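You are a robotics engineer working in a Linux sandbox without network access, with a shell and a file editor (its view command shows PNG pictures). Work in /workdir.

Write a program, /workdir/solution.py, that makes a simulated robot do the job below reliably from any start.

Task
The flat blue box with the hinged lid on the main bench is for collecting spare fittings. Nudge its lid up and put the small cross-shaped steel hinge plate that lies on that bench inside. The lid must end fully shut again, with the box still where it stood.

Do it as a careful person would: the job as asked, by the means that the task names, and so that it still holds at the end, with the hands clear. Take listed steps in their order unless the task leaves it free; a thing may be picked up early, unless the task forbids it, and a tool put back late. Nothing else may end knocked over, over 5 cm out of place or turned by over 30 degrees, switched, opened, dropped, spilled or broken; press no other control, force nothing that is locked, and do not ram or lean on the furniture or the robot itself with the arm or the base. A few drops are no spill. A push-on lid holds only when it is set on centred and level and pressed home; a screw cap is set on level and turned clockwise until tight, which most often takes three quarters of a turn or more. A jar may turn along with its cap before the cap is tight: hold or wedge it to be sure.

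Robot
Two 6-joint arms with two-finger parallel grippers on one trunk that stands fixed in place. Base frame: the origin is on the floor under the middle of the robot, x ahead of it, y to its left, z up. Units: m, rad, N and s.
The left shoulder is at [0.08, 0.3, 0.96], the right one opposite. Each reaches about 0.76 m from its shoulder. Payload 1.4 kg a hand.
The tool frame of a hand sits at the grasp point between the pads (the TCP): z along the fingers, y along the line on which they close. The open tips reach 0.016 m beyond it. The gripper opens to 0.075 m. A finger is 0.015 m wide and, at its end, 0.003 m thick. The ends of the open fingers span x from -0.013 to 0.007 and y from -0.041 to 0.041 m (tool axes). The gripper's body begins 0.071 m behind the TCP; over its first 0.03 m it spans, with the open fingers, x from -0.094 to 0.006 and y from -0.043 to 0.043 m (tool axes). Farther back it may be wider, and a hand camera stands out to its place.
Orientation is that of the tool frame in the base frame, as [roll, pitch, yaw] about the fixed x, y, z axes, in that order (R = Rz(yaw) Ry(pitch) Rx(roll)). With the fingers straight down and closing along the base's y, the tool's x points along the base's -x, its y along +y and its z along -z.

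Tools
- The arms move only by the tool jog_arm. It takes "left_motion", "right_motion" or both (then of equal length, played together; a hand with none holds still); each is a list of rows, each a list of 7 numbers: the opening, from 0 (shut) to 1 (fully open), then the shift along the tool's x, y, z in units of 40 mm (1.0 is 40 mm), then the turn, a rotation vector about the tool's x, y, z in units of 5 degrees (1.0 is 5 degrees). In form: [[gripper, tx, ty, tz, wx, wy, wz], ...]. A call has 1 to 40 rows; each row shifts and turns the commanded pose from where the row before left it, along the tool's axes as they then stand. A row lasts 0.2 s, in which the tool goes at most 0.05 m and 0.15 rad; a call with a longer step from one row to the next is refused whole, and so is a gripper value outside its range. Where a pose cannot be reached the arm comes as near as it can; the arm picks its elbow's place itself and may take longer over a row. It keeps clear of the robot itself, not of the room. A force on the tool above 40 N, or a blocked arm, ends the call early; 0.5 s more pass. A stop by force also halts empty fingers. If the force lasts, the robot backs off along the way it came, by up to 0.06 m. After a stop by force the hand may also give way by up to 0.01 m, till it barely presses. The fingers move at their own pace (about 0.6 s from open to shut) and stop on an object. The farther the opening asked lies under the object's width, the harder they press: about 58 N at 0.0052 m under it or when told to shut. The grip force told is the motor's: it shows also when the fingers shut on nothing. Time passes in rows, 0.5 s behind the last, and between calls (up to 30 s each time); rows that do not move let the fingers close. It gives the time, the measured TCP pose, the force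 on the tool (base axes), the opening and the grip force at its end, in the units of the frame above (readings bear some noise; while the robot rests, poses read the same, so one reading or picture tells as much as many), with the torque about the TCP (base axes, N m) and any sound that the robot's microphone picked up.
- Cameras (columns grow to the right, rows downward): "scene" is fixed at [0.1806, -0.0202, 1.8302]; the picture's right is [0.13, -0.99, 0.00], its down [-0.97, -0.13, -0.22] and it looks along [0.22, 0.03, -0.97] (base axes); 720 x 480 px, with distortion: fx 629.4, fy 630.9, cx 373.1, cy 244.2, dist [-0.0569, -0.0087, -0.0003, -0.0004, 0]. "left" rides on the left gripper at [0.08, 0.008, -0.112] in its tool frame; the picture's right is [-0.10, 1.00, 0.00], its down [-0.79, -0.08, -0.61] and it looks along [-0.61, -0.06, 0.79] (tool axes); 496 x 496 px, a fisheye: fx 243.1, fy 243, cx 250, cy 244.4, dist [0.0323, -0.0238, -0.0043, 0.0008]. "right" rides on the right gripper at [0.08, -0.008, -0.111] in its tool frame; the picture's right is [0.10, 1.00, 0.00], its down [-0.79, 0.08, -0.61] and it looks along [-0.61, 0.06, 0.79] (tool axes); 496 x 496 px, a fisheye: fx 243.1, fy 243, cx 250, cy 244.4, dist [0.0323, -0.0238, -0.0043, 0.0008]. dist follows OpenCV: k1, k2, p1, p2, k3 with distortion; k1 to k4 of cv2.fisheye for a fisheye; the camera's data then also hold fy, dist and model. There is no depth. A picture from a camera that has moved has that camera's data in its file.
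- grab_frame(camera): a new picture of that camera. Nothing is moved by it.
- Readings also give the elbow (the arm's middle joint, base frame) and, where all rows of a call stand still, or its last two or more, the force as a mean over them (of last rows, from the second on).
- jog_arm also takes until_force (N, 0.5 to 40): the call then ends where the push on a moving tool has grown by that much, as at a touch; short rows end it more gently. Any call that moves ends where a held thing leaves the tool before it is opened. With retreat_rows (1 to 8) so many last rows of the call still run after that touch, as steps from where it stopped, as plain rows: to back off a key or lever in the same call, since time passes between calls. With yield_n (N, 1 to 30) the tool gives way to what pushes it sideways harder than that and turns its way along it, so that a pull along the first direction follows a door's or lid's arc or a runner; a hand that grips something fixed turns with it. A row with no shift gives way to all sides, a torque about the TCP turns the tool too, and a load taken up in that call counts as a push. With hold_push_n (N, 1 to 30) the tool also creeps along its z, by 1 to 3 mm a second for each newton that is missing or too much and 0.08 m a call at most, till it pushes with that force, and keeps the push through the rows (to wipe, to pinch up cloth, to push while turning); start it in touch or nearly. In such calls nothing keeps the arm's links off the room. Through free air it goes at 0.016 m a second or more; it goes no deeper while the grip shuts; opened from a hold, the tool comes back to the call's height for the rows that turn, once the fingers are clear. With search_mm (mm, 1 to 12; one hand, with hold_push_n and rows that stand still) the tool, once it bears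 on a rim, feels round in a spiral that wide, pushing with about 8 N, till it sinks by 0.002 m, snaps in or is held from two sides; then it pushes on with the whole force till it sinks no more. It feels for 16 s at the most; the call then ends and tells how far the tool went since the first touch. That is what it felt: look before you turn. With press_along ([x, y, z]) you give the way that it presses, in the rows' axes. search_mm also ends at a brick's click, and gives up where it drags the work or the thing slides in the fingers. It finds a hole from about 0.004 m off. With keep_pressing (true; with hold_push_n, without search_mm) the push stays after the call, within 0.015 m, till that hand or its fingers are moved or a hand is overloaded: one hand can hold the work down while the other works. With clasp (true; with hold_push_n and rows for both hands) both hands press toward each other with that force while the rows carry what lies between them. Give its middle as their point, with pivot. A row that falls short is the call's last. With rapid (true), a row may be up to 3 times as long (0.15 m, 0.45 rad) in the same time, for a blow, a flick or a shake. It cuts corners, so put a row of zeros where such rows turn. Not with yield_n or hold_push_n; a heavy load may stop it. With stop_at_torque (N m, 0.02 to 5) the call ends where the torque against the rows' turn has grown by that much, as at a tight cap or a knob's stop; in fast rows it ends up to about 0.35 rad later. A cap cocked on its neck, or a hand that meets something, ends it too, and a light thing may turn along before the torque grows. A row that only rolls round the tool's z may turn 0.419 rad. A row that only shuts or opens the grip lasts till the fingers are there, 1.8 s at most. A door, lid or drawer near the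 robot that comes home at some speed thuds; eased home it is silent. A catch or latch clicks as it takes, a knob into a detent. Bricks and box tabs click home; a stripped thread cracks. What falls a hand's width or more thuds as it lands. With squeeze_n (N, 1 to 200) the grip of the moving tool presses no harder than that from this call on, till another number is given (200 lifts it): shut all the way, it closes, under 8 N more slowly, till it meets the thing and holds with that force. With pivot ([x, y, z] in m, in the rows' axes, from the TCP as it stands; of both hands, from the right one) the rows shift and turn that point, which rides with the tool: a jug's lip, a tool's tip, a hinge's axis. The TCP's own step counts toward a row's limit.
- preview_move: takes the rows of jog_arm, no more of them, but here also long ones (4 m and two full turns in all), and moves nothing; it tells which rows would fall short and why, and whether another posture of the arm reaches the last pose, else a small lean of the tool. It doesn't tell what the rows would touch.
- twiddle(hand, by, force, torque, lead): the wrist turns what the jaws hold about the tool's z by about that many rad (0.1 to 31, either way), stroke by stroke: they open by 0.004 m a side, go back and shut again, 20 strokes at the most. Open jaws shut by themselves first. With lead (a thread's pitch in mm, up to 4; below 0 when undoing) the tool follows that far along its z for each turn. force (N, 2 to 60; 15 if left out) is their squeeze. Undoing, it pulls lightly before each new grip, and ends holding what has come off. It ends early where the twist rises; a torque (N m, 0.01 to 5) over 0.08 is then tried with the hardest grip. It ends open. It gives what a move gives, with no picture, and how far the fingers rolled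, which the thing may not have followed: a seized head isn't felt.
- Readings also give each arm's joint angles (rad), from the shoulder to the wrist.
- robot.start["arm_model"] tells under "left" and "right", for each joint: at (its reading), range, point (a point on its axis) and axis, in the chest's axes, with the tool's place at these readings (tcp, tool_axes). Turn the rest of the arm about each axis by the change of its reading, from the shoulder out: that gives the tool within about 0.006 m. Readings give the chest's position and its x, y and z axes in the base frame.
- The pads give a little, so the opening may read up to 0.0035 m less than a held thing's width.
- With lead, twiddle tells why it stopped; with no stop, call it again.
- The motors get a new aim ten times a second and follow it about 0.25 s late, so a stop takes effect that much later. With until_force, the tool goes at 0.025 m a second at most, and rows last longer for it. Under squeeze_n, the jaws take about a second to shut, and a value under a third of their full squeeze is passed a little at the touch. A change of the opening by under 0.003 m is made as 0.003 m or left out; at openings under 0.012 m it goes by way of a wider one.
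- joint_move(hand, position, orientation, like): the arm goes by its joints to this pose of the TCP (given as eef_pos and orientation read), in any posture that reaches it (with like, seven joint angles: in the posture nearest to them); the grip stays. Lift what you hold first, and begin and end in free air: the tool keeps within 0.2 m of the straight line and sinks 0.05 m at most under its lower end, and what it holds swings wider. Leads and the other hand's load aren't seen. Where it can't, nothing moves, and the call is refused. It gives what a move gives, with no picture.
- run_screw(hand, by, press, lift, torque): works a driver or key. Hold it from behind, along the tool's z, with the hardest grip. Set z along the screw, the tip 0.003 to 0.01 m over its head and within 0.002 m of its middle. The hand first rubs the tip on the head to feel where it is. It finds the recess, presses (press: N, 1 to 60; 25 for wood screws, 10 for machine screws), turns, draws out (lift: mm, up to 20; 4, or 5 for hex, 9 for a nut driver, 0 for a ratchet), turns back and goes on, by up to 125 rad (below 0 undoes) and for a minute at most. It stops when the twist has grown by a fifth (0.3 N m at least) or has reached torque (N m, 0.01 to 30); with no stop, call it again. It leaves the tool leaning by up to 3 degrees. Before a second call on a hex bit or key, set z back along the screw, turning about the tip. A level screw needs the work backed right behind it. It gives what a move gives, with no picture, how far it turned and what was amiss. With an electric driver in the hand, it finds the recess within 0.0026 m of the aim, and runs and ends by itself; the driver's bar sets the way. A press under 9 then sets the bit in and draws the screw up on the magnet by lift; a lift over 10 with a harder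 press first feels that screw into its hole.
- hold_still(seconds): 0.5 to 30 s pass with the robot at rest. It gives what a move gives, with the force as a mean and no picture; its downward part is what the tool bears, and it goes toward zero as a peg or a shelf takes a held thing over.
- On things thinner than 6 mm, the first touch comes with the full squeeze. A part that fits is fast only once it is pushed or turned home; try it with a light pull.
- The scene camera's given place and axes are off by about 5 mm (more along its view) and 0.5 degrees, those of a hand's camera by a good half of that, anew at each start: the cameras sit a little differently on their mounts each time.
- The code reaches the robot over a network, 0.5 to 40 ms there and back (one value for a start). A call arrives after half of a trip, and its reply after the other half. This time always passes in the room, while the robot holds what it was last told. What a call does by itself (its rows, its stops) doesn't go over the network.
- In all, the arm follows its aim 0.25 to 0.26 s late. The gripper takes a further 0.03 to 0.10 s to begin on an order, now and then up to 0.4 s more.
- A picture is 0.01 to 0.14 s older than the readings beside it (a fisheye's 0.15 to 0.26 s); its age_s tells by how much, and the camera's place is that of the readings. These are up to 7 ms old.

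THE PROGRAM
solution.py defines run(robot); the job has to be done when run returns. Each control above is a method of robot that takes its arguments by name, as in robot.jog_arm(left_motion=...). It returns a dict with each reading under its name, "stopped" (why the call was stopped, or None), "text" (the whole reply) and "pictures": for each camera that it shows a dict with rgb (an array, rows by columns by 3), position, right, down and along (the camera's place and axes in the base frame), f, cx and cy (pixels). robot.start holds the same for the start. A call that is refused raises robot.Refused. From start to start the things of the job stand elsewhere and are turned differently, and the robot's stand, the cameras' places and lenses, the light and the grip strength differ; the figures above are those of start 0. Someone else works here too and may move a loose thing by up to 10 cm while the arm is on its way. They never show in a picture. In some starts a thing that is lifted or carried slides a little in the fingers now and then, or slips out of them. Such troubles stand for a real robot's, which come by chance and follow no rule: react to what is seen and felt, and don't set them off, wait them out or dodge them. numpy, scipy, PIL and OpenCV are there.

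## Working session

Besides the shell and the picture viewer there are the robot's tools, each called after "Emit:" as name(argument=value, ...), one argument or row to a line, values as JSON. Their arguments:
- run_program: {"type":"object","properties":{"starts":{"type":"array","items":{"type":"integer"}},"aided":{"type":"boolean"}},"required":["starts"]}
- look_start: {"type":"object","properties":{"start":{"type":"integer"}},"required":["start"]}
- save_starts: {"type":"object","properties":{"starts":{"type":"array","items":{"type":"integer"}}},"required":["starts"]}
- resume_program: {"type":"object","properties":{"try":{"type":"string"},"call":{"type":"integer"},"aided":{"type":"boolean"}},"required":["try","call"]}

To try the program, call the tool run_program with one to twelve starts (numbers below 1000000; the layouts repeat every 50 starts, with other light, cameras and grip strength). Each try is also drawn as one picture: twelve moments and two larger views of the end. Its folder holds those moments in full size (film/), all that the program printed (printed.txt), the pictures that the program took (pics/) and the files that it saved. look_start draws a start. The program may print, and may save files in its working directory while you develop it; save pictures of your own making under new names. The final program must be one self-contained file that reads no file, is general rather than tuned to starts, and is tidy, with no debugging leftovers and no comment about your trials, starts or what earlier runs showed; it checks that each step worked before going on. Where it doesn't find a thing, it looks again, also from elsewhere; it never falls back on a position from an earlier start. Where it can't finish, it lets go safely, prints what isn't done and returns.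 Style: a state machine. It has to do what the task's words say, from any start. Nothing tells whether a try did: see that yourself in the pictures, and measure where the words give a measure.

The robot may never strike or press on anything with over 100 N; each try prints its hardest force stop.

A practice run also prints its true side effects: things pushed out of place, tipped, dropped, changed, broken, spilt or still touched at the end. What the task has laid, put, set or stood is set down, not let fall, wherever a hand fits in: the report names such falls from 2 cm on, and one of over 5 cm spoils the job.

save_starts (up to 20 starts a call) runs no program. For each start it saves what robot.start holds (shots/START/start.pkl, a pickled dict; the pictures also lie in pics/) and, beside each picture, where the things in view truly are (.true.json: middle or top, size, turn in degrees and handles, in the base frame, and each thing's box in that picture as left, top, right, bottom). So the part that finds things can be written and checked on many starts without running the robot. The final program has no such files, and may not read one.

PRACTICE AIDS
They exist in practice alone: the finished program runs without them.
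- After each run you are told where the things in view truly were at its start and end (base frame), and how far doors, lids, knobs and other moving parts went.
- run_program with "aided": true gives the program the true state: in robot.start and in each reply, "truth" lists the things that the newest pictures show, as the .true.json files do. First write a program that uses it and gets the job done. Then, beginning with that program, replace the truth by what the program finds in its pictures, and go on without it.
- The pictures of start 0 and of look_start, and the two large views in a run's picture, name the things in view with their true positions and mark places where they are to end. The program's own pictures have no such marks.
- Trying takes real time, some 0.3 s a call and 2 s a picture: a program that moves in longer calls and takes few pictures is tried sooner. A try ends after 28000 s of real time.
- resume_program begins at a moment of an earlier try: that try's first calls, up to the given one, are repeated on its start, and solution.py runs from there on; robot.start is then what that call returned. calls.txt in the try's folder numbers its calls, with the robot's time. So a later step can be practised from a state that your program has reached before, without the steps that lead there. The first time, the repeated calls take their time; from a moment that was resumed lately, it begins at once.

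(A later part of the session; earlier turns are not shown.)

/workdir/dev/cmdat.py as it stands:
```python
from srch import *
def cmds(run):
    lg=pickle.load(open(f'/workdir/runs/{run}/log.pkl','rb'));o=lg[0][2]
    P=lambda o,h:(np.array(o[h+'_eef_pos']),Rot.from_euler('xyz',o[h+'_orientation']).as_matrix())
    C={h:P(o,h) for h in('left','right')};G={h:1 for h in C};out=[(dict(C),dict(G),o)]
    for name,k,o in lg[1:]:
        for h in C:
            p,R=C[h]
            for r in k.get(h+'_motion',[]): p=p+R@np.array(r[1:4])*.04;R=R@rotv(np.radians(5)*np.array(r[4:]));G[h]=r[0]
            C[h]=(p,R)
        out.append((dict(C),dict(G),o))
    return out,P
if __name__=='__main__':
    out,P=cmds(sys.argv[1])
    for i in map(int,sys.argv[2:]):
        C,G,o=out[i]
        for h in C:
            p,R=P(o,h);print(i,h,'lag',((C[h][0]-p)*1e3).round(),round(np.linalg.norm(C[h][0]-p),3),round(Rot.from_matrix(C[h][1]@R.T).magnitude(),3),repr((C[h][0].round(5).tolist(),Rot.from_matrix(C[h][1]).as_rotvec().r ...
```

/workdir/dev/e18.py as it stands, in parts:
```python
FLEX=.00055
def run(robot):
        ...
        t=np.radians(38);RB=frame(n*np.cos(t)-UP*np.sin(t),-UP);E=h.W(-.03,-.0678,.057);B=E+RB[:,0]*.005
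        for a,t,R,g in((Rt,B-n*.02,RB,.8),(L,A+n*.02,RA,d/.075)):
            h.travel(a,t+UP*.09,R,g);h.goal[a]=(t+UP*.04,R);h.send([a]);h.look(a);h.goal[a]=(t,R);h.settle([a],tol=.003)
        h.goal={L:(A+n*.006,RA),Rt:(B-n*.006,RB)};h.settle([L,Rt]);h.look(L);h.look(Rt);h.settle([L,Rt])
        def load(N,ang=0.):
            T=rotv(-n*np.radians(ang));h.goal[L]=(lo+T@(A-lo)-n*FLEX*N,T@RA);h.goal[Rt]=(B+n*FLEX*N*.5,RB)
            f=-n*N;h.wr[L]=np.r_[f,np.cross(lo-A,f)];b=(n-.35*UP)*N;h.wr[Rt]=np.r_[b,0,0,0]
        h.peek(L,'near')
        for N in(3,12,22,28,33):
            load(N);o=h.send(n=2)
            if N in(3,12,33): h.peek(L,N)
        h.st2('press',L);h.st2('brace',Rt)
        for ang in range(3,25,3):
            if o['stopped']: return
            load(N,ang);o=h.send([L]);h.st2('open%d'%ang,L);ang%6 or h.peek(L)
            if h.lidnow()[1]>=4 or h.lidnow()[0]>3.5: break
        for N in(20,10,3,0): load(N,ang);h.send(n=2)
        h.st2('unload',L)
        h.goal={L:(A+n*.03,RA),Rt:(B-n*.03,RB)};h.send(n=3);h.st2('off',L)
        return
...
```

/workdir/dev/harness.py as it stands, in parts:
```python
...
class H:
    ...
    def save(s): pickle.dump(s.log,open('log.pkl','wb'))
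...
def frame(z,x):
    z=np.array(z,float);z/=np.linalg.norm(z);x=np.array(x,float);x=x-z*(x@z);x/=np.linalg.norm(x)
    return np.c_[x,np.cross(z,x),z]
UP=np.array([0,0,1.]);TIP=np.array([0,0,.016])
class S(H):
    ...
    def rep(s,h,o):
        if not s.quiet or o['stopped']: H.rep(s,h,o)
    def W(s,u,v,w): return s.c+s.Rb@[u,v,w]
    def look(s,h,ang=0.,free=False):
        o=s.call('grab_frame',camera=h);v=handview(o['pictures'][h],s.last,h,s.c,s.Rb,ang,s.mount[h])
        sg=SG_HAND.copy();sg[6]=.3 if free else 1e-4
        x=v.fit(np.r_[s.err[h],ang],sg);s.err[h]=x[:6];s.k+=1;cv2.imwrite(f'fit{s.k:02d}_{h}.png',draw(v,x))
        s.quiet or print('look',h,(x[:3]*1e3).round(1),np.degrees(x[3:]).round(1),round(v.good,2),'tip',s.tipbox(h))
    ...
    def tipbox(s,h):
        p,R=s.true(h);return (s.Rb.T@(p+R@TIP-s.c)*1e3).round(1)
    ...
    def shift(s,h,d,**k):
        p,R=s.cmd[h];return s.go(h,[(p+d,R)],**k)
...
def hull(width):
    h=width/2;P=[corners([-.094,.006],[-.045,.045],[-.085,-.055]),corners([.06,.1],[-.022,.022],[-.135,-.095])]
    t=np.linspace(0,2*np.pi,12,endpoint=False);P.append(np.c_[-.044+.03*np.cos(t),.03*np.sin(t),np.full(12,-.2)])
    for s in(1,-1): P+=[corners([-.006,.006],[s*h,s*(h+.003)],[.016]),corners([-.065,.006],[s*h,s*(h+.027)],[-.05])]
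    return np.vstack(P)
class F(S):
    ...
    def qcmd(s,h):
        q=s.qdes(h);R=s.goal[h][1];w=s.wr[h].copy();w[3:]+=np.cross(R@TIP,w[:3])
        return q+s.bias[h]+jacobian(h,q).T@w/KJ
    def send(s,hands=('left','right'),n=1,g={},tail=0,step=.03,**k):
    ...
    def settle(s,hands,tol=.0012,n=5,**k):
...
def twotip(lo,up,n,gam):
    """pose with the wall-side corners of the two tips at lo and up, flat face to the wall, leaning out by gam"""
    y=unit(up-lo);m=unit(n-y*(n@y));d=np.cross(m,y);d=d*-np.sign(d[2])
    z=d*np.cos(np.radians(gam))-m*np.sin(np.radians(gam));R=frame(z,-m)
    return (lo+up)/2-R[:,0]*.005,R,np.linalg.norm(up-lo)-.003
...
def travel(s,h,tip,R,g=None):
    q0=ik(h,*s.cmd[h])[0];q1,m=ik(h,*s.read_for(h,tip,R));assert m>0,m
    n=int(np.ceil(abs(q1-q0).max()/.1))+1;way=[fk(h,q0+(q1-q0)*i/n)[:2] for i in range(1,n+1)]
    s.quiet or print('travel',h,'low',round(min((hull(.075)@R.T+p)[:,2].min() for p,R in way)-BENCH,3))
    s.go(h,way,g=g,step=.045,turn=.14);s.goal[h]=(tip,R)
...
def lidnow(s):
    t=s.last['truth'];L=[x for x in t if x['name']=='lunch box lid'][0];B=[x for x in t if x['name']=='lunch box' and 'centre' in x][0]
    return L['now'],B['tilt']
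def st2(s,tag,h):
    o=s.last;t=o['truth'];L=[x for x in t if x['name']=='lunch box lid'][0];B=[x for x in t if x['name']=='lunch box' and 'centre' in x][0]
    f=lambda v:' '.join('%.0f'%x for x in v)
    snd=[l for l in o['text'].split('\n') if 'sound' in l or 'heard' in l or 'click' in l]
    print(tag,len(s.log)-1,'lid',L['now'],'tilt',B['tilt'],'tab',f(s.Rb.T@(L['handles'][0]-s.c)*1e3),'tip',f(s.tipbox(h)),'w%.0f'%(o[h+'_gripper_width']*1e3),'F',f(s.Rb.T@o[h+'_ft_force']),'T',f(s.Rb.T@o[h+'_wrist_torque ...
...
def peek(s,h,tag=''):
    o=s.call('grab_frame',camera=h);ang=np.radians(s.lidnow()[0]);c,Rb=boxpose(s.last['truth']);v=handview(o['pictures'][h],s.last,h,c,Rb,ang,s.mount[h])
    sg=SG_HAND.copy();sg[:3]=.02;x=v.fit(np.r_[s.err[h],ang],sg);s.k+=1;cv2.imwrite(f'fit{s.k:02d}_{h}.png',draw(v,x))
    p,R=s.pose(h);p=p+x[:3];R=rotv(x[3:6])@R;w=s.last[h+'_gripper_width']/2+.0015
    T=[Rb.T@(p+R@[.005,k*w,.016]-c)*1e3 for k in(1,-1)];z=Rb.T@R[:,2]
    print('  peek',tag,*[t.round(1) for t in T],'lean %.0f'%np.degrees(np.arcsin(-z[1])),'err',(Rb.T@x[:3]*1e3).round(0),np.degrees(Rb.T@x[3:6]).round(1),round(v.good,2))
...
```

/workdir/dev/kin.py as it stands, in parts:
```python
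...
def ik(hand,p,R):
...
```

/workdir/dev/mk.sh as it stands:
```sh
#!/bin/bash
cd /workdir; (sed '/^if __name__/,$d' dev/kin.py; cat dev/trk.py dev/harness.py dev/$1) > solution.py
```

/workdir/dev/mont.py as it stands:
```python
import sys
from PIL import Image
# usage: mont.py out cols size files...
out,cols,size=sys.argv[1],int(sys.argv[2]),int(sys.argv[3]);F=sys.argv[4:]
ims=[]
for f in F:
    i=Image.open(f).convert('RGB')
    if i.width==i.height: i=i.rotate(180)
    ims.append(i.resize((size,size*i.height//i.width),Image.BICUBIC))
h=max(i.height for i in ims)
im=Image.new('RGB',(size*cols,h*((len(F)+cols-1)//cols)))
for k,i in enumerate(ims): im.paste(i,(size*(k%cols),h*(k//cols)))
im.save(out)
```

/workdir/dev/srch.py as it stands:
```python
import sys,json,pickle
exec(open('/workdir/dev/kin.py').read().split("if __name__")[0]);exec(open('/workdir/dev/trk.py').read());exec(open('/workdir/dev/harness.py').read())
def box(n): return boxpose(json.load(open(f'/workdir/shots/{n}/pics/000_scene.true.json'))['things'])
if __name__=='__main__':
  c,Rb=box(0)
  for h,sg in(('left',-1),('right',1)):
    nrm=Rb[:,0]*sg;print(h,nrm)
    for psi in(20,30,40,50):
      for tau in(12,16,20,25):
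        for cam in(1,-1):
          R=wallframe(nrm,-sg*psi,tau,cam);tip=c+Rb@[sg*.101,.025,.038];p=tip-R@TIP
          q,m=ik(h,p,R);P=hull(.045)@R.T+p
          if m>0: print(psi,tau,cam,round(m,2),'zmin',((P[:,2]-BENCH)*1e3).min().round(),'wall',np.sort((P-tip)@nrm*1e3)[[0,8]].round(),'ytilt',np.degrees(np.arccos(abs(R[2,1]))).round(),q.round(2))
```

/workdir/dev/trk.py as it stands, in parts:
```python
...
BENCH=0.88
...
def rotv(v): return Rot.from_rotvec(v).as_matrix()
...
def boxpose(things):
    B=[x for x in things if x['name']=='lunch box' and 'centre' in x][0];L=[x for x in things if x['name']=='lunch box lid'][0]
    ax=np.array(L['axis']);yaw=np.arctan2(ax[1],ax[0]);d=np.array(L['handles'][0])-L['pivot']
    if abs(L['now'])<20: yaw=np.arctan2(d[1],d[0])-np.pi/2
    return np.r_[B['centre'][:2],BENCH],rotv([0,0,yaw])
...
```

Emit:
run_program(
  starts=[38],
  aided=true,
)

```text
start 38: the program ran to its end; ended at 36 s after 40 calls; force stops 0; side effects: none; picture: runs/031_start38/film.png
truly, at the start (base frame, m): hinge plate middle [0.505, 0.274, 0.884], turned -70.0 degrees; lunch box top [0.479, 0.034, 0.884], turned 161.0 degrees; round knob middle [0.535, -0.238, 0.892], turned 90.0 degrees; lunch box middle [0.479, 0.034, 0.901], turned 161.0 degrees; lunch box lid middle [0.48, 0.037, 0.947], turned to -0.0 degrees (shut 0.0, open 105.0); filled trim board middle [0.7, -0.35, 0.889], turned -88.0 degrees; freshly glued block middle [0.41, 0.69, 0.905], turned -88.0 degrees; freshly glued block middle [0.47, 0.69, 0.905], turned -90.0 degrees; dark pine sample middle [0.575, 0.64, 0.89], turned -87.0 degrees; middle runner screw middle [0.74, 0.35, 0.91], slid to 0.0 (shut 0.0, open 0.014); right runner screw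 middle [0.74, 0.24, 0.896], slid to 0.014 (shut 0.0, open 0.014); mitred return piece middle [0.67, -0.55, 0.889], turned -90.0 degrees
truly, at the end (base frame, m): hinge plate middle [0.505, 0.274, 0.884], turned -70.0 degrees; lunch box lid middle [0.472, 0.022, 0.947], turned to -0.0 degrees (shut 0.0, open 105.0); lunch box middle [0.471, 0.019, 0.902], turned 163.0 degrees; round knob middle [0.535, -0.238, 0.892], turned 90.0 degrees; right runner screw middle [0.74, 0.24, 0.896], slid to 0.014 (shut 0.0, open 0.014); marked drawer front middle [0.74, -0.03, 0.901], turned -90.0 degrees; middle runner screw middle [0.74, 0.35, 0.91], slid to 0.0 (shut 0.0, open 0.014); left runner screw middle [0.74, 0.46, 0.91], slid to 0.0 (shut 0.0, open 0.014); filled trim board middle [0.7, -0.35, 0.889], turned -88.0 degrees
truly, parts that move: lunch box lid turns from 0 (shut) to 105 (open) degrees: -0 at the start, -0 to -0 on the way, -0 at the end; middle runner screw slides from 0 (shut) to 14 (open) mm: 0 at the start, 0 to 0 on the way, 0 at the end; right runner screw slides from 0 (shut) to 14 (open) mm: 14 at the start, 14 to 14 on the way, 14 at the end; left runner screw slides from 0 (shut) to 14 (open) mm: 0 at the start, 0 to 0 on the way, 0 at the end
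  peek near [-39.9  71.1  28.2] [17.  75.1 43. ] lean 27 err [ 5.  5. -6.] [-1.9  7.5  2.5] 0.98
  peek 3 [-40.6  67.8  24.5] [16.3 72.7 38.8] lean 29 err [ 5.  7. -8.] [-1.8  7.3  3.1] 0.99
  peek 12 [-41.2  67.9  25.2] [16.  72.8 38.4] lean 30 err [ 5. 12. -8.] [-1.4  7.5  2.8] 0.99
  peek 33 [-45.6  65.6   9.8] [11.7 67.6 23. ] lean 21 err [ 6. 20. -6.] [7.2 5.2 3. ] 1.0
press 34 lid -0.0 tilt 9 tab -3 64 48 tip -21 42 13 w56 F -3 28 -6 T -1 -4 -2 
brace 34 lid -0.0 tilt 9 tab -3 64 48 tip -30 -47 73 w60 F 2 -24 15 T -3 3 -1 
open3 35 lid -0.0 tilt 14 tab -3 68 48 tip -19 43 12 w56 F 6 29 -4 T -2 -0 1 
unload 39 lid -0.0 tilt 0 tab -5 55 51 tip -16 69 24 w56 F 2 0 -2 T -0 1 0 
off 40 lid -0.0 tilt 0 tab -5 55 51 tip -13 100 30 w56 F -4 -2 1 T 1 -0 1
```

```bash
cd /workdir; python3 - <<'EOF'
s=open('/workdir/dev/e18.py').read()
s=s.replace("if N in(3,12,33): h.peek(L,N)","h.peek(L,N);h.st2('N',L);h.st2('B',Rt)").replace("(n-.35*UP)","(n-.58*UP)").replace("B+n*FLEX*N*.5","B+n*FLEX*N").replace("for N in(3,12,22,28,33)","for N in(4,14,23,31)").replace("h.st2('press',L);h.st2('brace',Rt)","pass")
open('/workdir/dev/e18.py','w').write(s)
EOF
dev/mk.sh e18.py
```

```text
(no output)
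```

Emit:
run_program(
  starts=[38],
  aided=true,
)

```text
start 38: the program ran to its end; ended at 26 s after 29 calls; force stops 1, the hardest at 40 N; side effects: lunch box is still touched; lunch box lid is still touched; picture: runs/032_start38/film.png
truly, at the start (base frame, m): hinge plate middle [0.505, 0.274, 0.884], turned -70.0 degrees; lunch box top [0.479, 0.034, 0.884], turned 161.0 degrees; round knob middle [0.535, -0.238, 0.892], turned 90.0 degrees; lunch box middle [0.479, 0.034, 0.901], turned 161.0 degrees; lunch box lid middle [0.48, 0.037, 0.947], turned to -0.0 degrees (shut 0.0, open 105.0); filled trim board middle [0.7, -0.35, 0.889], turned -88.0 degrees; freshly glued block middle [0.41, 0.69, 0.905], turned -88.0 degrees; freshly glued block middle [0.47, 0.69, 0.905], turned -90.0 degrees; dark pine sample middle [0.575, 0.64, 0.89], turned -87.0 degrees; middle runner screw middle [0.74, 0.35, 0.91], slid to 0.0 (shut 0.0, open 0.014); right runner screw middle [0.74, 0.24, 0.896], slid to 0.014 (shut 0.0, open 0.014); mitred return piece middle [0.67, -0.55, 0.889], turned -90.0 degrees
truly, at the end (base frame, m): hinge plate middle [0.505, 0.274, 0.884], turned -70.0 degrees; lunch box middle [0.475, 0.025, 0.902], turned 160.0 degrees; lunch box lid middle [0.476, 0.028, 0.947], turned to -0.0 degrees (shut 0.0, open 105.0); round knob middle [0.535, -0.238, 0.892], turned 90.0 degrees; marked drawer front middle [0.74, -0.03, 0.901], turned -90.0 degrees; right runner screw middle [0.74, 0.24, 0.896], slid to 0.014 (shut 0.0, open 0.014); middle runner screw middle [0.74, 0.35, 0.91], slid to 0.0 (shut 0.0, open 0.014); filled trim board middle [0.7, -0.35, 0.889], turned -88.0 degrees; left runner screw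 middle [0.74, 0.46, 0.91], slid to 0.0 (shut 0.0, open 0.014)
truly, parts that move: lunch box lid turns from 0 (shut) to 105 (open) degrees: -0 at the start, -0 to -0 on the way, -0 at the end; middle runner screw slides from 0 (shut) to 14 (open) mm: 0 at the start, 0 to 0 on the way, 0 at the end; right runner screw slides from 0 (shut) to 14 (open) mm: 14 at the start, 14 to 14 on the way, 14 at the end; left runner screw slides from 0 (shut) to 14 (open) mm: 0 at the start, 0 to 0 on the way, 0 at the end
  peek near [-42.8  68.5  23.8] [14.2 72.8 37.8] lean 27 err [ 4.  4. -8.] [-1.8  7.4  2.8] 0.99
  peek 4 [-43.   67.9  26.6] [14.  74.4 39.9] lean 28 err [ 4.  9. -9.] [-2.   7.6  2.8] 0.99
N 23 lid -0.0 tilt 0 tab -0 60 51 tip -14 63 32 w56 F 7 6 -0 T -0 0 -1 
B 23 lid -0.0 tilt 0 tab -0 60 51 tip -33 -66 58 w60 F -1 -5 0 T 1 -1 1 
  peek 14 [-41.9  67.4  25.4] [14.8 74.2 39.8] lean 27 err [ 3. 13. -9.] [-1.6  7.3  3.3] 0.99
N 25 lid -0.0 tilt 0 tab 0 61 51 tip -13 58 31 w56 F -2 12 -2 T 0 -1 -3 
B 25 lid -0.0 tilt 0 tab 0 61 51 tip -34 -64 58 w60 F -0 -17 8 T -0 -1 2 
  peek 23 [-38.9  67.3  24.3] [17.6 74.2 39.5] lean 26 err [ 3. 18. -8.] [-1.1  6.9  3.6] 0.98
N 27 lid -0.0 tilt 0 tab 1 63 51 tip -10 55 30 w56 F -4 19 -5 T 2 -3 -5 
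B 27 lid -0.0 tilt 0 tab 1 63 51 tip -35 -61 58 w60 F -1 -25 13 T -0 -2 2 
!! stopped in row 2 (right hand): the force on the tool passed its limit at 40 N (the readings are from after the stop); the commanded pose is now the measured one []
  peek 31 [-34.8  74.6   8.6] [21.3 79.3 26. ] lean 19 err [  2.  16. -12.] [1.4 6.3 4.6] 1.0
N 29 lid -0.0 tilt 0 tab 1 63 50 tip -4 62 20 w56 F -2 2 -1 T 2 -0 -1 
B 29 lid -0.0 tilt 0 tab 1 63 50 tip -36 -67 52 w60 F -1 -3 2 T -0 -0 0
```

```bash
cd /workdir/dev; cat > lg2.py <<'EOF'
from srch import *
from cmdat import cmds
run=sys.argv[1];out,P=cmds(run);c,Rb=boxpose(out[0][2]['truth'])
f=lambda v:' '.join('%4.0f'%x for x in v)
for i in range(int(sys.argv[2]),min(len(out),int(sys.argv[3])+1)):
    C,G,o=out[i]
    if 'left_eef_pos' not in o: continue
    L=[x for x in o['truth'] if x['name']=='lunch box lid'][0]
    s=''
    for h in C:
        p,R=P(o,h);s+=' | '+f(Rb.T@(p+R@TIP-c)*1e3)+' c'+f(Rb.T@(C[h][0]+C[h][1]@TIP-c)*1e3)
    print(i,f(Rb.T@(L['handles'][0]-c)*1e3),s)
EOF
python3 lg2.py 032_start38 3 23
```

```text
3   -0   72   50  | -246  197   93 c-247  197  100 |  -31  -95  143 c -30  -91  143
4   -0   72   50  | -246  197   93 c-247  197  100 |  -29  -92   99 c -30  -91   93
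6   -0   72   50  | -246  197   93 c-247  197  100 |  -36  -91   59 c -37  -92   53
7   -0   72   50  | -246  197   93 c-247  197  100 |  -37  -93   52 c -39  -93   48
8   -0   72   50  |  -16   93  119 c -14   92  118 |  -38  -93   51 c -39  -93   48
9   -0   72   50  |  -13   93   69 c -14   92   68 |  -38  -93   51 c -39  -93   48
11   -0   72   50  |  -14   86   26 c -15   85   32 |  -38  -93   51 c -39  -93   48
12   -0   72   50  |  -15   85   33 c -16   85   37 |  -38  -93   51 c -39  -93   48
13   -0   72   50  |  -16   71   32 c -16   71   37 |  -41  -82   45 c -39  -79   48
14   -0   72   50  |  -18   72   31 c -16   71   37 |  -35  -77   55 c -36  -75   56
15   -0   72   50  |  -16   72   31 c -14   71   37 |  -37  -76   55 c -38  -77   54
16   -0   72   50  |  -16   72   31 c -14   71   37 |  -37  -77   53 c -39  -79   51
19   -0   72   50  |  -17   72   34 c -16   71   42 |  -45  -90   58 c -43  -88   66
20   -0   72   50  |  -17   71   37 c -16   70   45 |  -41  -87   69 c -39  -85   76
22   -0   60   51  |  -17   56   40 c -20   45   49 |  -44  -76   73 c -44  -70   74
```

```bash
cd /workdir; ls runs/032_start38/*.png; python3 dev/mont.py dev/m0.png 3 420 runs/032_start38/fit01_right.png runs/032_start38/fit04_right.png runs/032_start38/fit07_left.png
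```

```text
runs/032_start38/film.png
runs/032_start38/fit01_right.png
runs/032_start38/fit02_left.png
runs/032_start38/fit03_left.png
runs/032_start38/fit04_right.png
runs/032_start38/fit05_left.png
runs/032_start38/fit06_left.png
runs/032_start38/fit07_left.png
runs/032_start38/fit08_left.png
runs/032_start38/fit09_left.png
```

View /workdir/dev/m0.png

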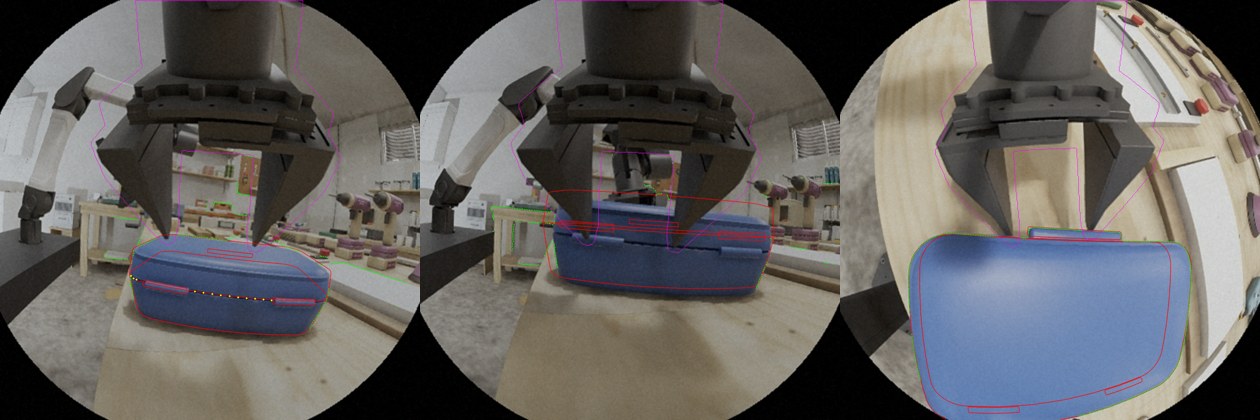

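```bash
cd /workdir; cat > dev/e17.py <<'EOF'
FLEX=.00055
def run(robot):
    h=F(robot);n=h.Rb[:,1];u=h.Rb[:,0];L,Rt='left','right'
    for a in(L,Rt):
        if h.mount[a] is None: h.mount[a]=np.zeros(3)
    try:
        for a in(L,Rt): h.shift(a,UP*.11)
        lo=h.W(-.043,.0672,.024)
        A,RA,d=twotip(lo,h.W(0.014,.0715,.040),n,27)
        t=np.radians(38);RB=frame(n*np.cos(t)-UP*np.sin(t),-UP);E=h.W(-.03,-.069,.056);B=E+RB[:,0]*.005
        for a,t,R,g in((Rt,B-n*.02,RB,.8),(L,A+n*.02,RA,d/.075)):
            h.travel(a,t+UP*.09,R,g);h.goal[a]=(t+UP*.04,R);h.send([a]);h.look(a);h.goal[a]=(t,R);h.settle([a],tol=.003)
        h.look(L);h.goal={L:(A+n*.004,RA),Rt:(B-n*.004,RB)};h.settle([L,Rt])
        def load(N,ang=0.):
            T=rotv(-n*np.radians(ang));h.goal[L]=(lo+T@(A-lo)-n*FLEX*N,T@RA);h.goal[Rt]=(B+n*.0002*N,RB)
            f=-n*N;h.wr[L]=np.r_[f,np.cross(lo-A,f)];b=(n-.5*UP)*N;h.wr[Rt]=np.r_[b,0,0,0]
        for N in(4,14,23,30): load(N);o=h.send(n=2)
        h.st2('press',L);h.st2('brace',Rt);out=[]
        for ang in range(3,28,3):
            if o['stopped']: return
            load(N,ang);o=h.send([L]);out.append((ang,*h.lidnow(),round(h.Rb[:,1]@o['left_wrist_torque'],1),round(h.Rb[:,2]@o['left_wrist_torque'],1)))
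            if h.lidnow()[1]>=4 or h.lidnow()[0]>2: break
        print(' '.join(str(np.array(x).tolist()) for x in out[-5:]));h.st2('end',L);h.peek(L)
        for N in(20,10,3,0): load(N,ang);h.send(n=2)
        h.goal={L:(A+n*.03,RA),Rt:(B-n*.03,RB)};h.send(n=3)
        if h.lidnow()[0]<1: return
        h.goal[L]=(A+n*.03+UP*.08,RA);h.send([L]);h.c,h.Rb=boxpose(h.last['truth'])
        R=frame(-UP+.3*np.array([1,-.3,0]),[-.8,-.6,0]);h.travel(L,h.W(0,.045,.10),R,0);h.settle([L]);h.look(L,np.radians(2.6));h.goal[L]=(h.W(0,.045,.082),R);h.settle([L])
        fz=[]
        for i in range(22):
            h.shift(L,-UP*.005);fz.append((h.lidnow()[0],round(h.last['left_ft_force'][2])))
            if h.lidnow()[0]<.2: break
        print(len(fz),fz[-4:]);h.shift(L,UP*.09)
    finally: h.save()
EOF
dev/mk.sh e17.py
```

```text
(no output)
```

Emit:
run_program(
  starts=[38,88,138,188,238],
  aided=true,
)

```text
start 38: the program ran to its end; ended at 45 s after 48 calls; force stops 1, the hardest at 40 N; side effects: none; picture: runs/033_start38/film.png
truly, at the start (base frame, m): hinge plate middle [0.505, 0.274, 0.884], turned -70.0 degrees; lunch box top [0.479, 0.034, 0.884], turned 161.0 degrees; round knob middle [0.535, -0.238, 0.892], turned 90.0 degrees; lunch box middle [0.479, 0.034, 0.901], turned 161.0 degrees; lunch box lid middle [0.48, 0.037, 0.947], turned to -0.0 degrees (shut 0.0, open 105.0); filled trim board middle [0.7, -0.35, 0.889], turned -88.0 degrees; freshly glued block middle [0.41, 0.69, 0.905], turned -88.0 degrees; freshly glued block middle [0.47, 0.69, 0.905], turned -90.0 degrees; dark pine sample middle [0.575, 0.64, 0.89], turned -87.0 degrees; middle runner screw middle [0.74, 0.35, 0.91], slid to 0.0 (shut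 0.0, open 0.014); right runner screw middle [0.74, 0.24, 0.896], slid to 0.014 (shut 0.0, open 0.014); mitred return piece middle [0.67, -0.55, 0.889], turned -90.0 degrees
truly, at the end (base frame, m): hinge plate middle [0.505, 0.274, 0.884], turned -70.0 degrees; lunch box lid middle [0.481, 0.031, 0.947], turned to -0.0 degrees (shut 0.0, open 105.0); lunch box middle [0.48, 0.029, 0.902], turned 160.0 degrees; round knob middle [0.535, -0.238, 0.892], turned 90.0 degrees; marked drawer front middle [0.74, -0.03, 0.901], turned -90.0 degrees; middle runner screw middle [0.74, 0.35, 0.91], slid to 0.0 (shut 0.0, open 0.014); filled trim board middle [0.7, -0.35, 0.889], turned -88.0 degrees
truly, parts that move: lunch box lid turns from 0 (shut) to 105 (open) degrees: -0 at the start, -0 to 4.4 on the way, -0 at the end; middle runner screw slides from 0 (shut) to 14 (open) mm: 0 at the start, 0 to 0 on the way, 0 at the end; right runner screw slides from 0 (shut) to 14 (open) mm: 14 at the start, 14 to 14 on the way, 14 at the end; left runner screw slides from 0 (shut) to 14 (open) mm: 0 at the start, 0 to 0 on the way, 0 at the end
press 21 lid -0.0 tilt 0 tab -0 69 51 tip -14 55 21 w56 F -1 26 -4 T 4 -3 -6 
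brace 21 lid -0.0 tilt 0 tab -0 69 51 tip -38 -69 42 w60 F -1 -29 12 T 1 -1 1 
[6.0, -0.0, 0.0, -0.2, -0.5] [9.0, 0.1, 0.0, -0.0, -0.5] [12.0, 0.1, 0.0, 0.1, -0.5] [15.0, 0.4, 0.0, 0.2, -0.1] [18.0, 2.8, 0.0, -0.1, 0.1]
end 27 lid 2.8 tilt 0 tab -0 69 57 tip -14 56 27 w56 F 9 23 -3 T 8 -1 1 
  peek  [-37.5  62.5   0.1] [12.8 68.7 30.1] lean 24 err [  6.  17. -21.] [-3.3  8.   3.8] 0.97
47 left t 44.0 p [0.4911 0.0618 0.9808] err mm [ 5.7 -2.3 27.5] deg [-2.  -3.1  0.1] F [5.5, -3.0, 3.6] w 0.0 stop stopped in row 1 (left hand): the force on the tool passed its limit at 40 N (the readings are from after the stop); the commanded pose is now the measured one [] [(-0.0,), ([0.48, 0.029, 0.902], 160.0, 0)]
6 [(1.9, 8), (1.8, 8), (1.7, 9), (-0.0, 4)]

start 88: the program ran to its end; ended at 50 s after 55 calls; force stops 0; side effects: none; picture: runs/033_start88/film.png
truly, at the start (base frame, m): hinge plate middle [0.505, 0.274, 0.884], turned -70.0 degrees; lunch box top [0.479, 0.034, 0.884], turned 161.0 degrees; round knob middle [0.535, -0.238, 0.892], turned 90.0 degrees; lunch box middle [0.479, 0.034, 0.901], turned 161.0 degrees; lunch box lid middle [0.48, 0.037, 0.947], turned to -0.0 degrees (shut 0.0, open 105.0); filled trim board middle [0.7, -0.35, 0.889], turned -88.0 degrees; freshly glued block middle [0.41, 0.69, 0.905], turned -88.0 degrees; freshly glued block middle [0.47, 0.69, 0.905], turned -90.0 degrees; dark pine sample middle [0.575, 0.64, 0.89], turned -87.0 degrees; mitred return piece middle [0.67, -0.55, 0.889], turned -90.0 degrees
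truly, at the end (base frame, m): hinge plate middle [0.505, 0.274, 0.884], turned -70.0 degrees; lunch box lid middle [0.487, 0.025, 0.947], turned to -0.0 degrees (shut 0.0, open 105.0); lunch box middle [0.486, 0.023, 0.901], turned 160.0 degrees; round knob middle [0.535, -0.238, 0.892], turned 90.0 degrees; marked drawer front middle [0.74, -0.03, 0.901], turned -90.0 degrees; filled trim board middle [0.7, -0.35, 0.889], turned -88.0 degrees
truly, parts that move: lunch box lid turns from 0 (shut) to 105 (open) degrees: -0 at the start, -0 to 5.6 on the way, -0 at the end; left runner screw slides from 0 (shut) to 14 (open) mm: 0 at the start, 0 to 0 on the way, 0 at the end; right runner screw slides from 0 (shut) to 14 (open) mm: 14 at the start, 14 to 14 on the way, 14 at the end; middle runner screw slides from 0 (shut) to 14 (open) mm: 0 at the start, 0 to 0 on the way, 0 at the end
press 23 lid -0.0 tilt 0 tab 1 67 51 tip -10 54 24 w56 F -2 28 -3 T 4 -3 -6 
brace 23 lid -0.0 tilt 0 tab 1 67 51 tip -37 -70 42 w60 F -3 -29 12 T 1 -2 -1 
[9.0, 0.0, 0.0, -0.1, -0.4] [12.0, 0.1, 1.0, 0.1, -0.4] [15.0, 0.1, 1.0, 0.2, -0.3] [18.0, 0.2, 1.0, 0.4, -0.2] [21.0, 3.3, 0.0, -0.0, 0.2]
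end 30 lid 3.3 tilt 0 tab 1 67 59 tip -13 55 28 w56 F 6 24 -3 T 8 -0 2 
  peek  [-35.   66.7   8.9] [13.9 71.4 41.3] lean 21 err [  6.  20. -12.] [0.5 8.2 4.7] 0.97
8 [(1.8, 11), (1.9, 11), (1.7, 13), (-0.0, 14)]

start 138: the program ran to its end; ended at 37 s after 38 calls; force stops 0; side effects: none; picture: runs/033_start138/film.png
truly, at the start (base frame, m): hinge plate middle [0.505, 0.274, 0.884], turned -70.0 degrees; lunch box top [0.479, 0.034, 0.884], turned 161.0 degrees; round knob middle [0.535, -0.238, 0.892], turned 90.0 degrees; lunch box middle [0.479, 0.034, 0.901], turned 161.0 degrees; lunch box lid middle [0.48, 0.037, 0.947], turned to -0.0 degrees (shut 0.0, open 105.0); filled trim board middle [0.7, -0.35, 0.889], turned -88.0 degrees; freshly glued block middle [0.41, 0.69, 0.905], turned -88.0 degrees; freshly glued block middle [0.47, 0.69, 0.905], turned -90.0 degrees; dark pine sample middle [0.575, 0.64, 0.89], turned -87.0 degrees; middle runner screw middle [0.74, 0.35, 0.91], slid to 0.0 (shut 0.0, open 0.014); right runner screw middle [0.74, 0.24, 0.896], slid to 0.014 (shut 0.0, open 0.014); mitred return piece middle [0.67, -0.55, 0.889], turned -90.0 degrees
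truly, at the end (base frame, m): hinge plate middle [0.505, 0.274, 0.884], turned -70.0 degrees; lunch box lid middle [0.471, 0.035, 0.947], turned to -0.0 degrees (shut 0.0, open 105.0); lunch box middle [0.47, 0.033, 0.902], turned 160.0 degrees; round knob middle [0.535, -0.238, 0.892], turned 90.0 degrees; right runner screw middle [0.74, 0.24, 0.896], slid to 0.014 (shut 0.0, open 0.014); marked drawer front middle [0.74, -0.03, 0.901], turned -90.0 degrees; middle runner screw middle [0.74, 0.35, 0.91], slid to 0.0 (shut 0.0, open 0.014); filled trim board middle [0.7, -0.35, 0.889], turned -88.0 degrees
truly, parts that move: lunch box lid turns from 0 (shut) to 105 (open) degrees: -0 at the start, -0 to 0.1 on the way, -0 at the end; middle runner screw slides from 0 (shut) to 14 (open) mm: 0 at the start, 0 to 0 on the way, 0 at the end; right runner screw slides from 0 (shut) to 14 (open) mm: 14 at the start, 14 to 14 on the way, 14 at the end; left runner screw slides from 0 (shut) to 14 (open) mm: 0 at the start, 0 to 0 on the way, 0 at the end
press 23 lid -0.0 tilt 0 tab 1 66 51 tip -11 52 28 w56 F 6 28 -4 T 2 -2 -6 
brace 23 lid -0.0 tilt 0 tab 1 66 51 tip -37 -72 38 w60 F -1 -30 10 T 1 -3 1 
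[15.0, 0.1, 1.0, 0.1, -0.3] [18.0, 0.1, 1.0, 0.3, 0.0] [21.0, 0.1, 1.0, 0.5, -0.2] [24.0, 0.0, 1.0, 0.2, 0.2] [27.0, 0.0, 2.0, 0.1, 0.3]
end 32 lid 0.0 tilt 2 tab -2 66 56 tip -14 54 32 w56 F 8 23 -6 T 7 1 3 
  peek  [-30.5  63.5   0.5] [15.1 71.2 36.7] lean 24 err [  6.  18. -23.] [-3.7  7.9  4.3] 0.96

start 188: the program ran to its end; ended at 35 s after 36 calls; force stops 0; side effects: none; picture: runs/033_start188/film.png
truly, at the start (base frame, m): hinge plate middle [0.505, 0.274, 0.884], turned -70.0 degrees; lunch box top [0.479, 0.034, 0.884], turned 161.0 degrees; round knob middle [0.535, -0.238, 0.892], turned 90.0 degrees; lunch box middle [0.479, 0.034, 0.901], turned 161.0 degrees; lunch box lid middle [0.48, 0.037, 0.947], turned to -0.0 degrees (shut 0.0, open 105.0); filled trim board middle [0.7, -0.35, 0.889], turned -88.0 degrees; freshly glued block middle [0.41, 0.69, 0.905], turned -88.0 degrees; freshly glued block middle [0.47, 0.69, 0.905], turned -90.0 degrees; dark pine sample middle [0.575, 0.64, 0.89], turned -87.0 degrees; middle runner screw middle [0.74, 0.35, 0.91], slid to 0.0 (shut 0.0, open 0.014); right runner screw middle [0.74, 0.24, 0.896], slid to 0.014 (shut 0.0, open 0.014); mitred return piece middle [0.67, -0.55, 0.889], turned -90.0 degrees
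truly, at the end (base frame, m): hinge plate middle [0.505, 0.274, 0.884], turned -70.0 degrees; lunch box lid middle [0.462, 0.023, 0.947], turned to -0.0 degrees (shut 0.0, open 105.0); lunch box middle [0.462, 0.02, 0.902], turned 165.0 degrees; round knob middle [0.535, -0.238, 0.892], turned 90.0 degrees; right runner screw middle [0.74, 0.24, 0.896], slid to 0.014 (shut 0.0, open 0.014); marked drawer front middle [0.74, -0.03, 0.901], turned -90.0 degrees; middle runner screw middle [0.74, 0.35, 0.91], slid to 0.0 (shut 0.0, open 0.014); left runner screw middle [0.74, 0.46, 0.91], slid to 0.0 (shut 0.0, open 0.014); filled trim board middle [0.7, -0.35, 0.889], turned -88.0 degrees
truly, parts that move: lunch box lid turns from 0 (shut) to 105 (open) degrees: -0 at the start, -0 to -0 on the way, -0 at the end; middle runner screw slides from 0 (shut) to 14 (open) mm: 0 at the start, 0 to 0 on the way, 0 at the end; right runner screw slides from 0 (shut) to 14 (open) mm: 14 at the start, 14 to 14 on the way, 14 at the end; left runner screw slides from 0 (shut) to 14 (open) mm: 0 at the start, 0 to 0 on the way, 0 at the end
press 21 lid -0.0 tilt 0 tab -4 52 51 tip -20 41 34 w56 F -6 24 -2 T 3 -3 4 
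brace 21 lid -0.0 tilt 0 tab -4 52 51 tip -21 -62 44 w60 F -2 -25 11 T 0 -2 -7 
[15.0, -0.0, 0.0, 0.0, 0.6] [18.0, -0.0, 0.0, -0.0, 0.7] [21.0, -0.0, 0.0, 0.0, 0.7] [24.0, 0.0, 0.0, 0.5, 0.4] [27.0, 0.0, 2.0, 0.7, 0.9]
end 30 lid 0.0 tilt 2 tab -12 52 55 tip -24 40 33 w55 F 6 20 0 T 7 7 9 
  peek  [-31.9  64.6   7.2] [16.  71.9 39.8] lean 30 err [  9.  17. -19.] [-2.6  8.6  3.8] 0.95

start 238: the program ran to its end; ended at 37 s after 37 calls; force stops 0; side effects: none; picture: runs/033_start238/film.png
truly, at the start (base frame, m): hinge plate middle [0.505, 0.274, 0.884], turned -70.0 degrees; lunch box top [0.479, 0.034, 0.884], turned 161.0 degrees; round knob middle [0.535, -0.238, 0.892], turned 90.0 degrees; lunch box middle [0.479, 0.034, 0.901], turned 161.0 degrees; lunch box lid middle [0.48, 0.037, 0.947], turned to -0.0 degrees (shut 0.0, open 105.0); filled trim board middle [0.7, -0.35, 0.889], turned -88.0 degrees; freshly glued block middle [0.41, 0.69, 0.905], turned -88.0 degrees; freshly glued block middle [0.47, 0.69, 0.905], turned -90.0 degrees; dark pine sample middle [0.575, 0.64, 0.89], turned -87.0 degrees; middle runner screw middle [0.74, 0.35, 0.91], slid to 0.0 (shut 0.0, open 0.014); right runner screw middle [0.74, 0.24, 0.896], slid to 0.014 (shut 0.0, open 0.014); mitred return piece middle [0.67, -0.55, 0.889], turned -90.0 degrees
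truly, at the end (base frame, m): hinge plate middle [0.505, 0.274, 0.884], turned -70.0 degrees; lunch box lid middle [0.476, 0.033, 0.947], turned to -0.0 degrees (shut 0.0, open 105.0); lunch box middle [0.475, 0.03, 0.902], turned 160.0 degrees; round knob middle [0.535, -0.238, 0.892], turned 90.0 degrees; right runner screw middle [0.74, 0.24, 0.896], slid to 0.014 (shut 0.0, open 0.014); marked drawer front middle [0.74, -0.03, 0.901], turned -90.0 degrees; middle runner screw middle [0.74, 0.35, 0.91], slid to 0.0 (shut 0.0, open 0.014); left runner screw middle [0.74, 0.46, 0.91], slid to 0.0 (shut 0.0, open 0.014); filled trim board middle [0.7, -0.35, 0.889], turned -88.0 degrees
truly, parts that move: lunch box lid turns from 0 (shut) to 105 (open) degrees: -0 at the start, -0 to 0.1 on the way, -0 at the end; middle runner screw slides from 0 (shut) to 14 (open) mm: 0 at the start, 0 to 0 on the way, 0 at the end; right runner screw slides from 0 (shut) to 14 (open) mm: 14 at the start, 14 to 14 on the way, 14 at the end; left runner screw slides from 0 (shut) to 14 (open) mm: 0 at the start, 0 to 0 on the way, 0 at the end
press 22 lid -0.0 tilt 0 tab -0 63 51 tip -16 49 22 w56 F -4 26 -5 T 4 -3 -6 
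brace 22 lid -0.0 tilt 0 tab -0 63 51 tip -37 -72 36 w60 F -3 -31 11 T 1 -3 1 
[15.0, 0.1, 1.0, 0.2, -0.1] [18.0, 0.0, 1.0, 0.2, 0.1] [21.0, 0.0, 2.0, 0.2, 0.1] [24.0, 0.0, 3.0, 0.2, 0.1] [27.0, -0.0, 4.0, -0.0, 0.1]
end 31 lid -0.0 tilt 4 tab -0 63 60 tip -20 50 30 w56 F 5 24 -3 T 6 -0 1 
  peek  [-39.1  61.1  -3.8] [ 6.8 68.5 32.6] lean 27 err [  8.  18. -27.] [-5.6  8.5  3.8] 0.95
```

```bash
cd /workdir; sed -i 's|return q+s.bias\[h\]+jacobian(h,q).T@w/KJ|return q+s.bias[h]+jacobian(h,q).T@w/KJ*np.array([1.15,1.15,1.15,1.06,1.06,1.06])|' dev/harness.py
cat > dev/e19.py <<'EOF'
def run(robot):
    h=F(robot);n=h.Rb[:,1];u=h.Rb[:,0];L,Rt='left','right'
    for a in(L,Rt):
        if h.mount[a] is None: h.mount[a]=np.zeros(3)
    try:
        for a in(L,Rt): h.shift(a,UP*.11)
        lo=h.W(-.057,.0672,.024);tab=h.W(.014,.075,.048)
        A,RA,d=twotip(lo,h.W(0.017,.0715,.040),n,30)
        t=np.radians(38);RB=frame(n*np.cos(t)-UP*np.sin(t),-UP);E=h.W(-.042,-.069,.056);B=E+RB[:,0]*.005
        for a,t,R,g in((Rt,B-n*.02,RB,.8),(L,A+n*.02,RA,d/.075)):
            h.travel(a,t+UP*.09,R,g);h.goal[a]=(t+UP*.04,R);h.send([a]);h.look(a);h.goal[a]=(t,R);h.settle([a],tol=.003)
        h.look(L);h.goal={L:(A+n*.004,RA),Rt:(B-n*.004,RB)};h.settle([L,Rt])
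        def load(N,Nb,up=0.,ang=0.):
            T=rotv(-n*np.radians(ang));h.goal[L]=(lo+T@(A-lo),T@RA);h.goal[Rt]=(B,RB)
            f1=-n*.3*up+UP*up;f0=-n*(N-.3*up)-UP*up*.65
            h.wr[L]=np.r_[f0+f1,np.cross(lo-A,f0)+np.cross(tab-A,f1)];h.wr[Rt]=np.r_[(n-.42*UP)*Nb,0,0,0]
        for N in(4,14,24,31): load(N,N);o=h.send(n=2)
        Nb=N
        for i in range(2):
            if o['stopped']: return
            N+=np.clip(34-n@o['left_ft_force'],-3,3)*.8;Nb+=np.clip(33-np.linalg.norm(o['right_ft_force']),-3,3)*.8;load(N,Nb);o=h.send()
        h.st2('press %.0f'%N,L);h.st2('brace %.0f'%Nb,Rt);out=[]
        for k in range(1,12):
            if o['stopped']: return
            load(N,Nb,2.2*k,.7*k);o=h.send([L]);out.append('%d:%.1f,%d z%.0f T%.0f,%.0f'%(k,*h.lidnow(),h.tipbox(L)[2],n@o['left_wrist_torque']*10,o['left_wrist_torque'][2]*10))
            if h.lidnow()[1]>=6 or h.lidnow()[0]>2: break
        print(' | '.join(out[-6:]));h.st2('end',L)
        for N in(20,10,3,0): load(N,N,N/34*2.2*k,.7*k);h.send(n=2)
        h.goal={L:(A+n*.03,RA),Rt:(B-n*.03,RB)};h.send(n=3)
        if h.lidnow()[0]<1: return
        h.goal[L]=(A+n*.03+UP*.08,RA);h.send([L]);h.c,h.Rb=boxpose(h.last['truth'])
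        R=frame(-UP+.3*np.array([1,-.3,0]),[-.8,-.6,0]);h.travel(L,h.W(0,.045,.10),R,0);h.settle([L]);h.look(L,np.radians(2.6));h.goal[L]=(h.W(0,.045,.082),R);h.settle([L])
        fz=[]
        for i in range(22):
            h.shift(L,-UP*.005);fz.append((h.lidnow()[0],round(h.last['left_ft_force'][2])))
            if h.lidnow()[0]<.2: break
        print(len(fz),fz[-3:]);h.shift(L,UP*.09)
    finally: h.save()
EOF
sed -i "s/if not s.quiet or o\['stopped'\]: H.rep(s,h,o)/if not s.quiet: H.rep(s,h,o)\n        elif o['stopped']: print('stop',len(s.log)-1,o['stopped'][:90])/" dev/harness.py
dev/mk.sh e19.py; cd dev; python3 -c "
from srch import *
c,Rb=box(38);W=lambda *a:c+Rb@a;n=Rb[:,1]
for g in(27,30,33):
  A,RA,d=twotip(W(-.057,.0672,.024),W(0.017,.0715,.040),n,g);print(d,(hull(d)@RA.T+A-RA@TIP)[:,2].min()-BENCH,ik('left',A-RA@TIP,RA))"
```

```text
0.07283198533600455 0.018684955719786123 (array([0.1451, 0.6301, 1.3909, 0.9746, 1.0649, 1.4307]), np.float64(0.5614035255656398))
0.07283198533600455 0.018193574977554805 (array([0.1294, 0.6511, 1.3831, 0.9798, 1.011 , 1.408 ]), np.float64(0.5562254808353466))
0.07283198533600455 0.01771724176797107 (array([0.1147, 0.674 , 1.3732, 0.9874, 0.9577, 1.3845]), np.float64(0.5486353520976519))
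```

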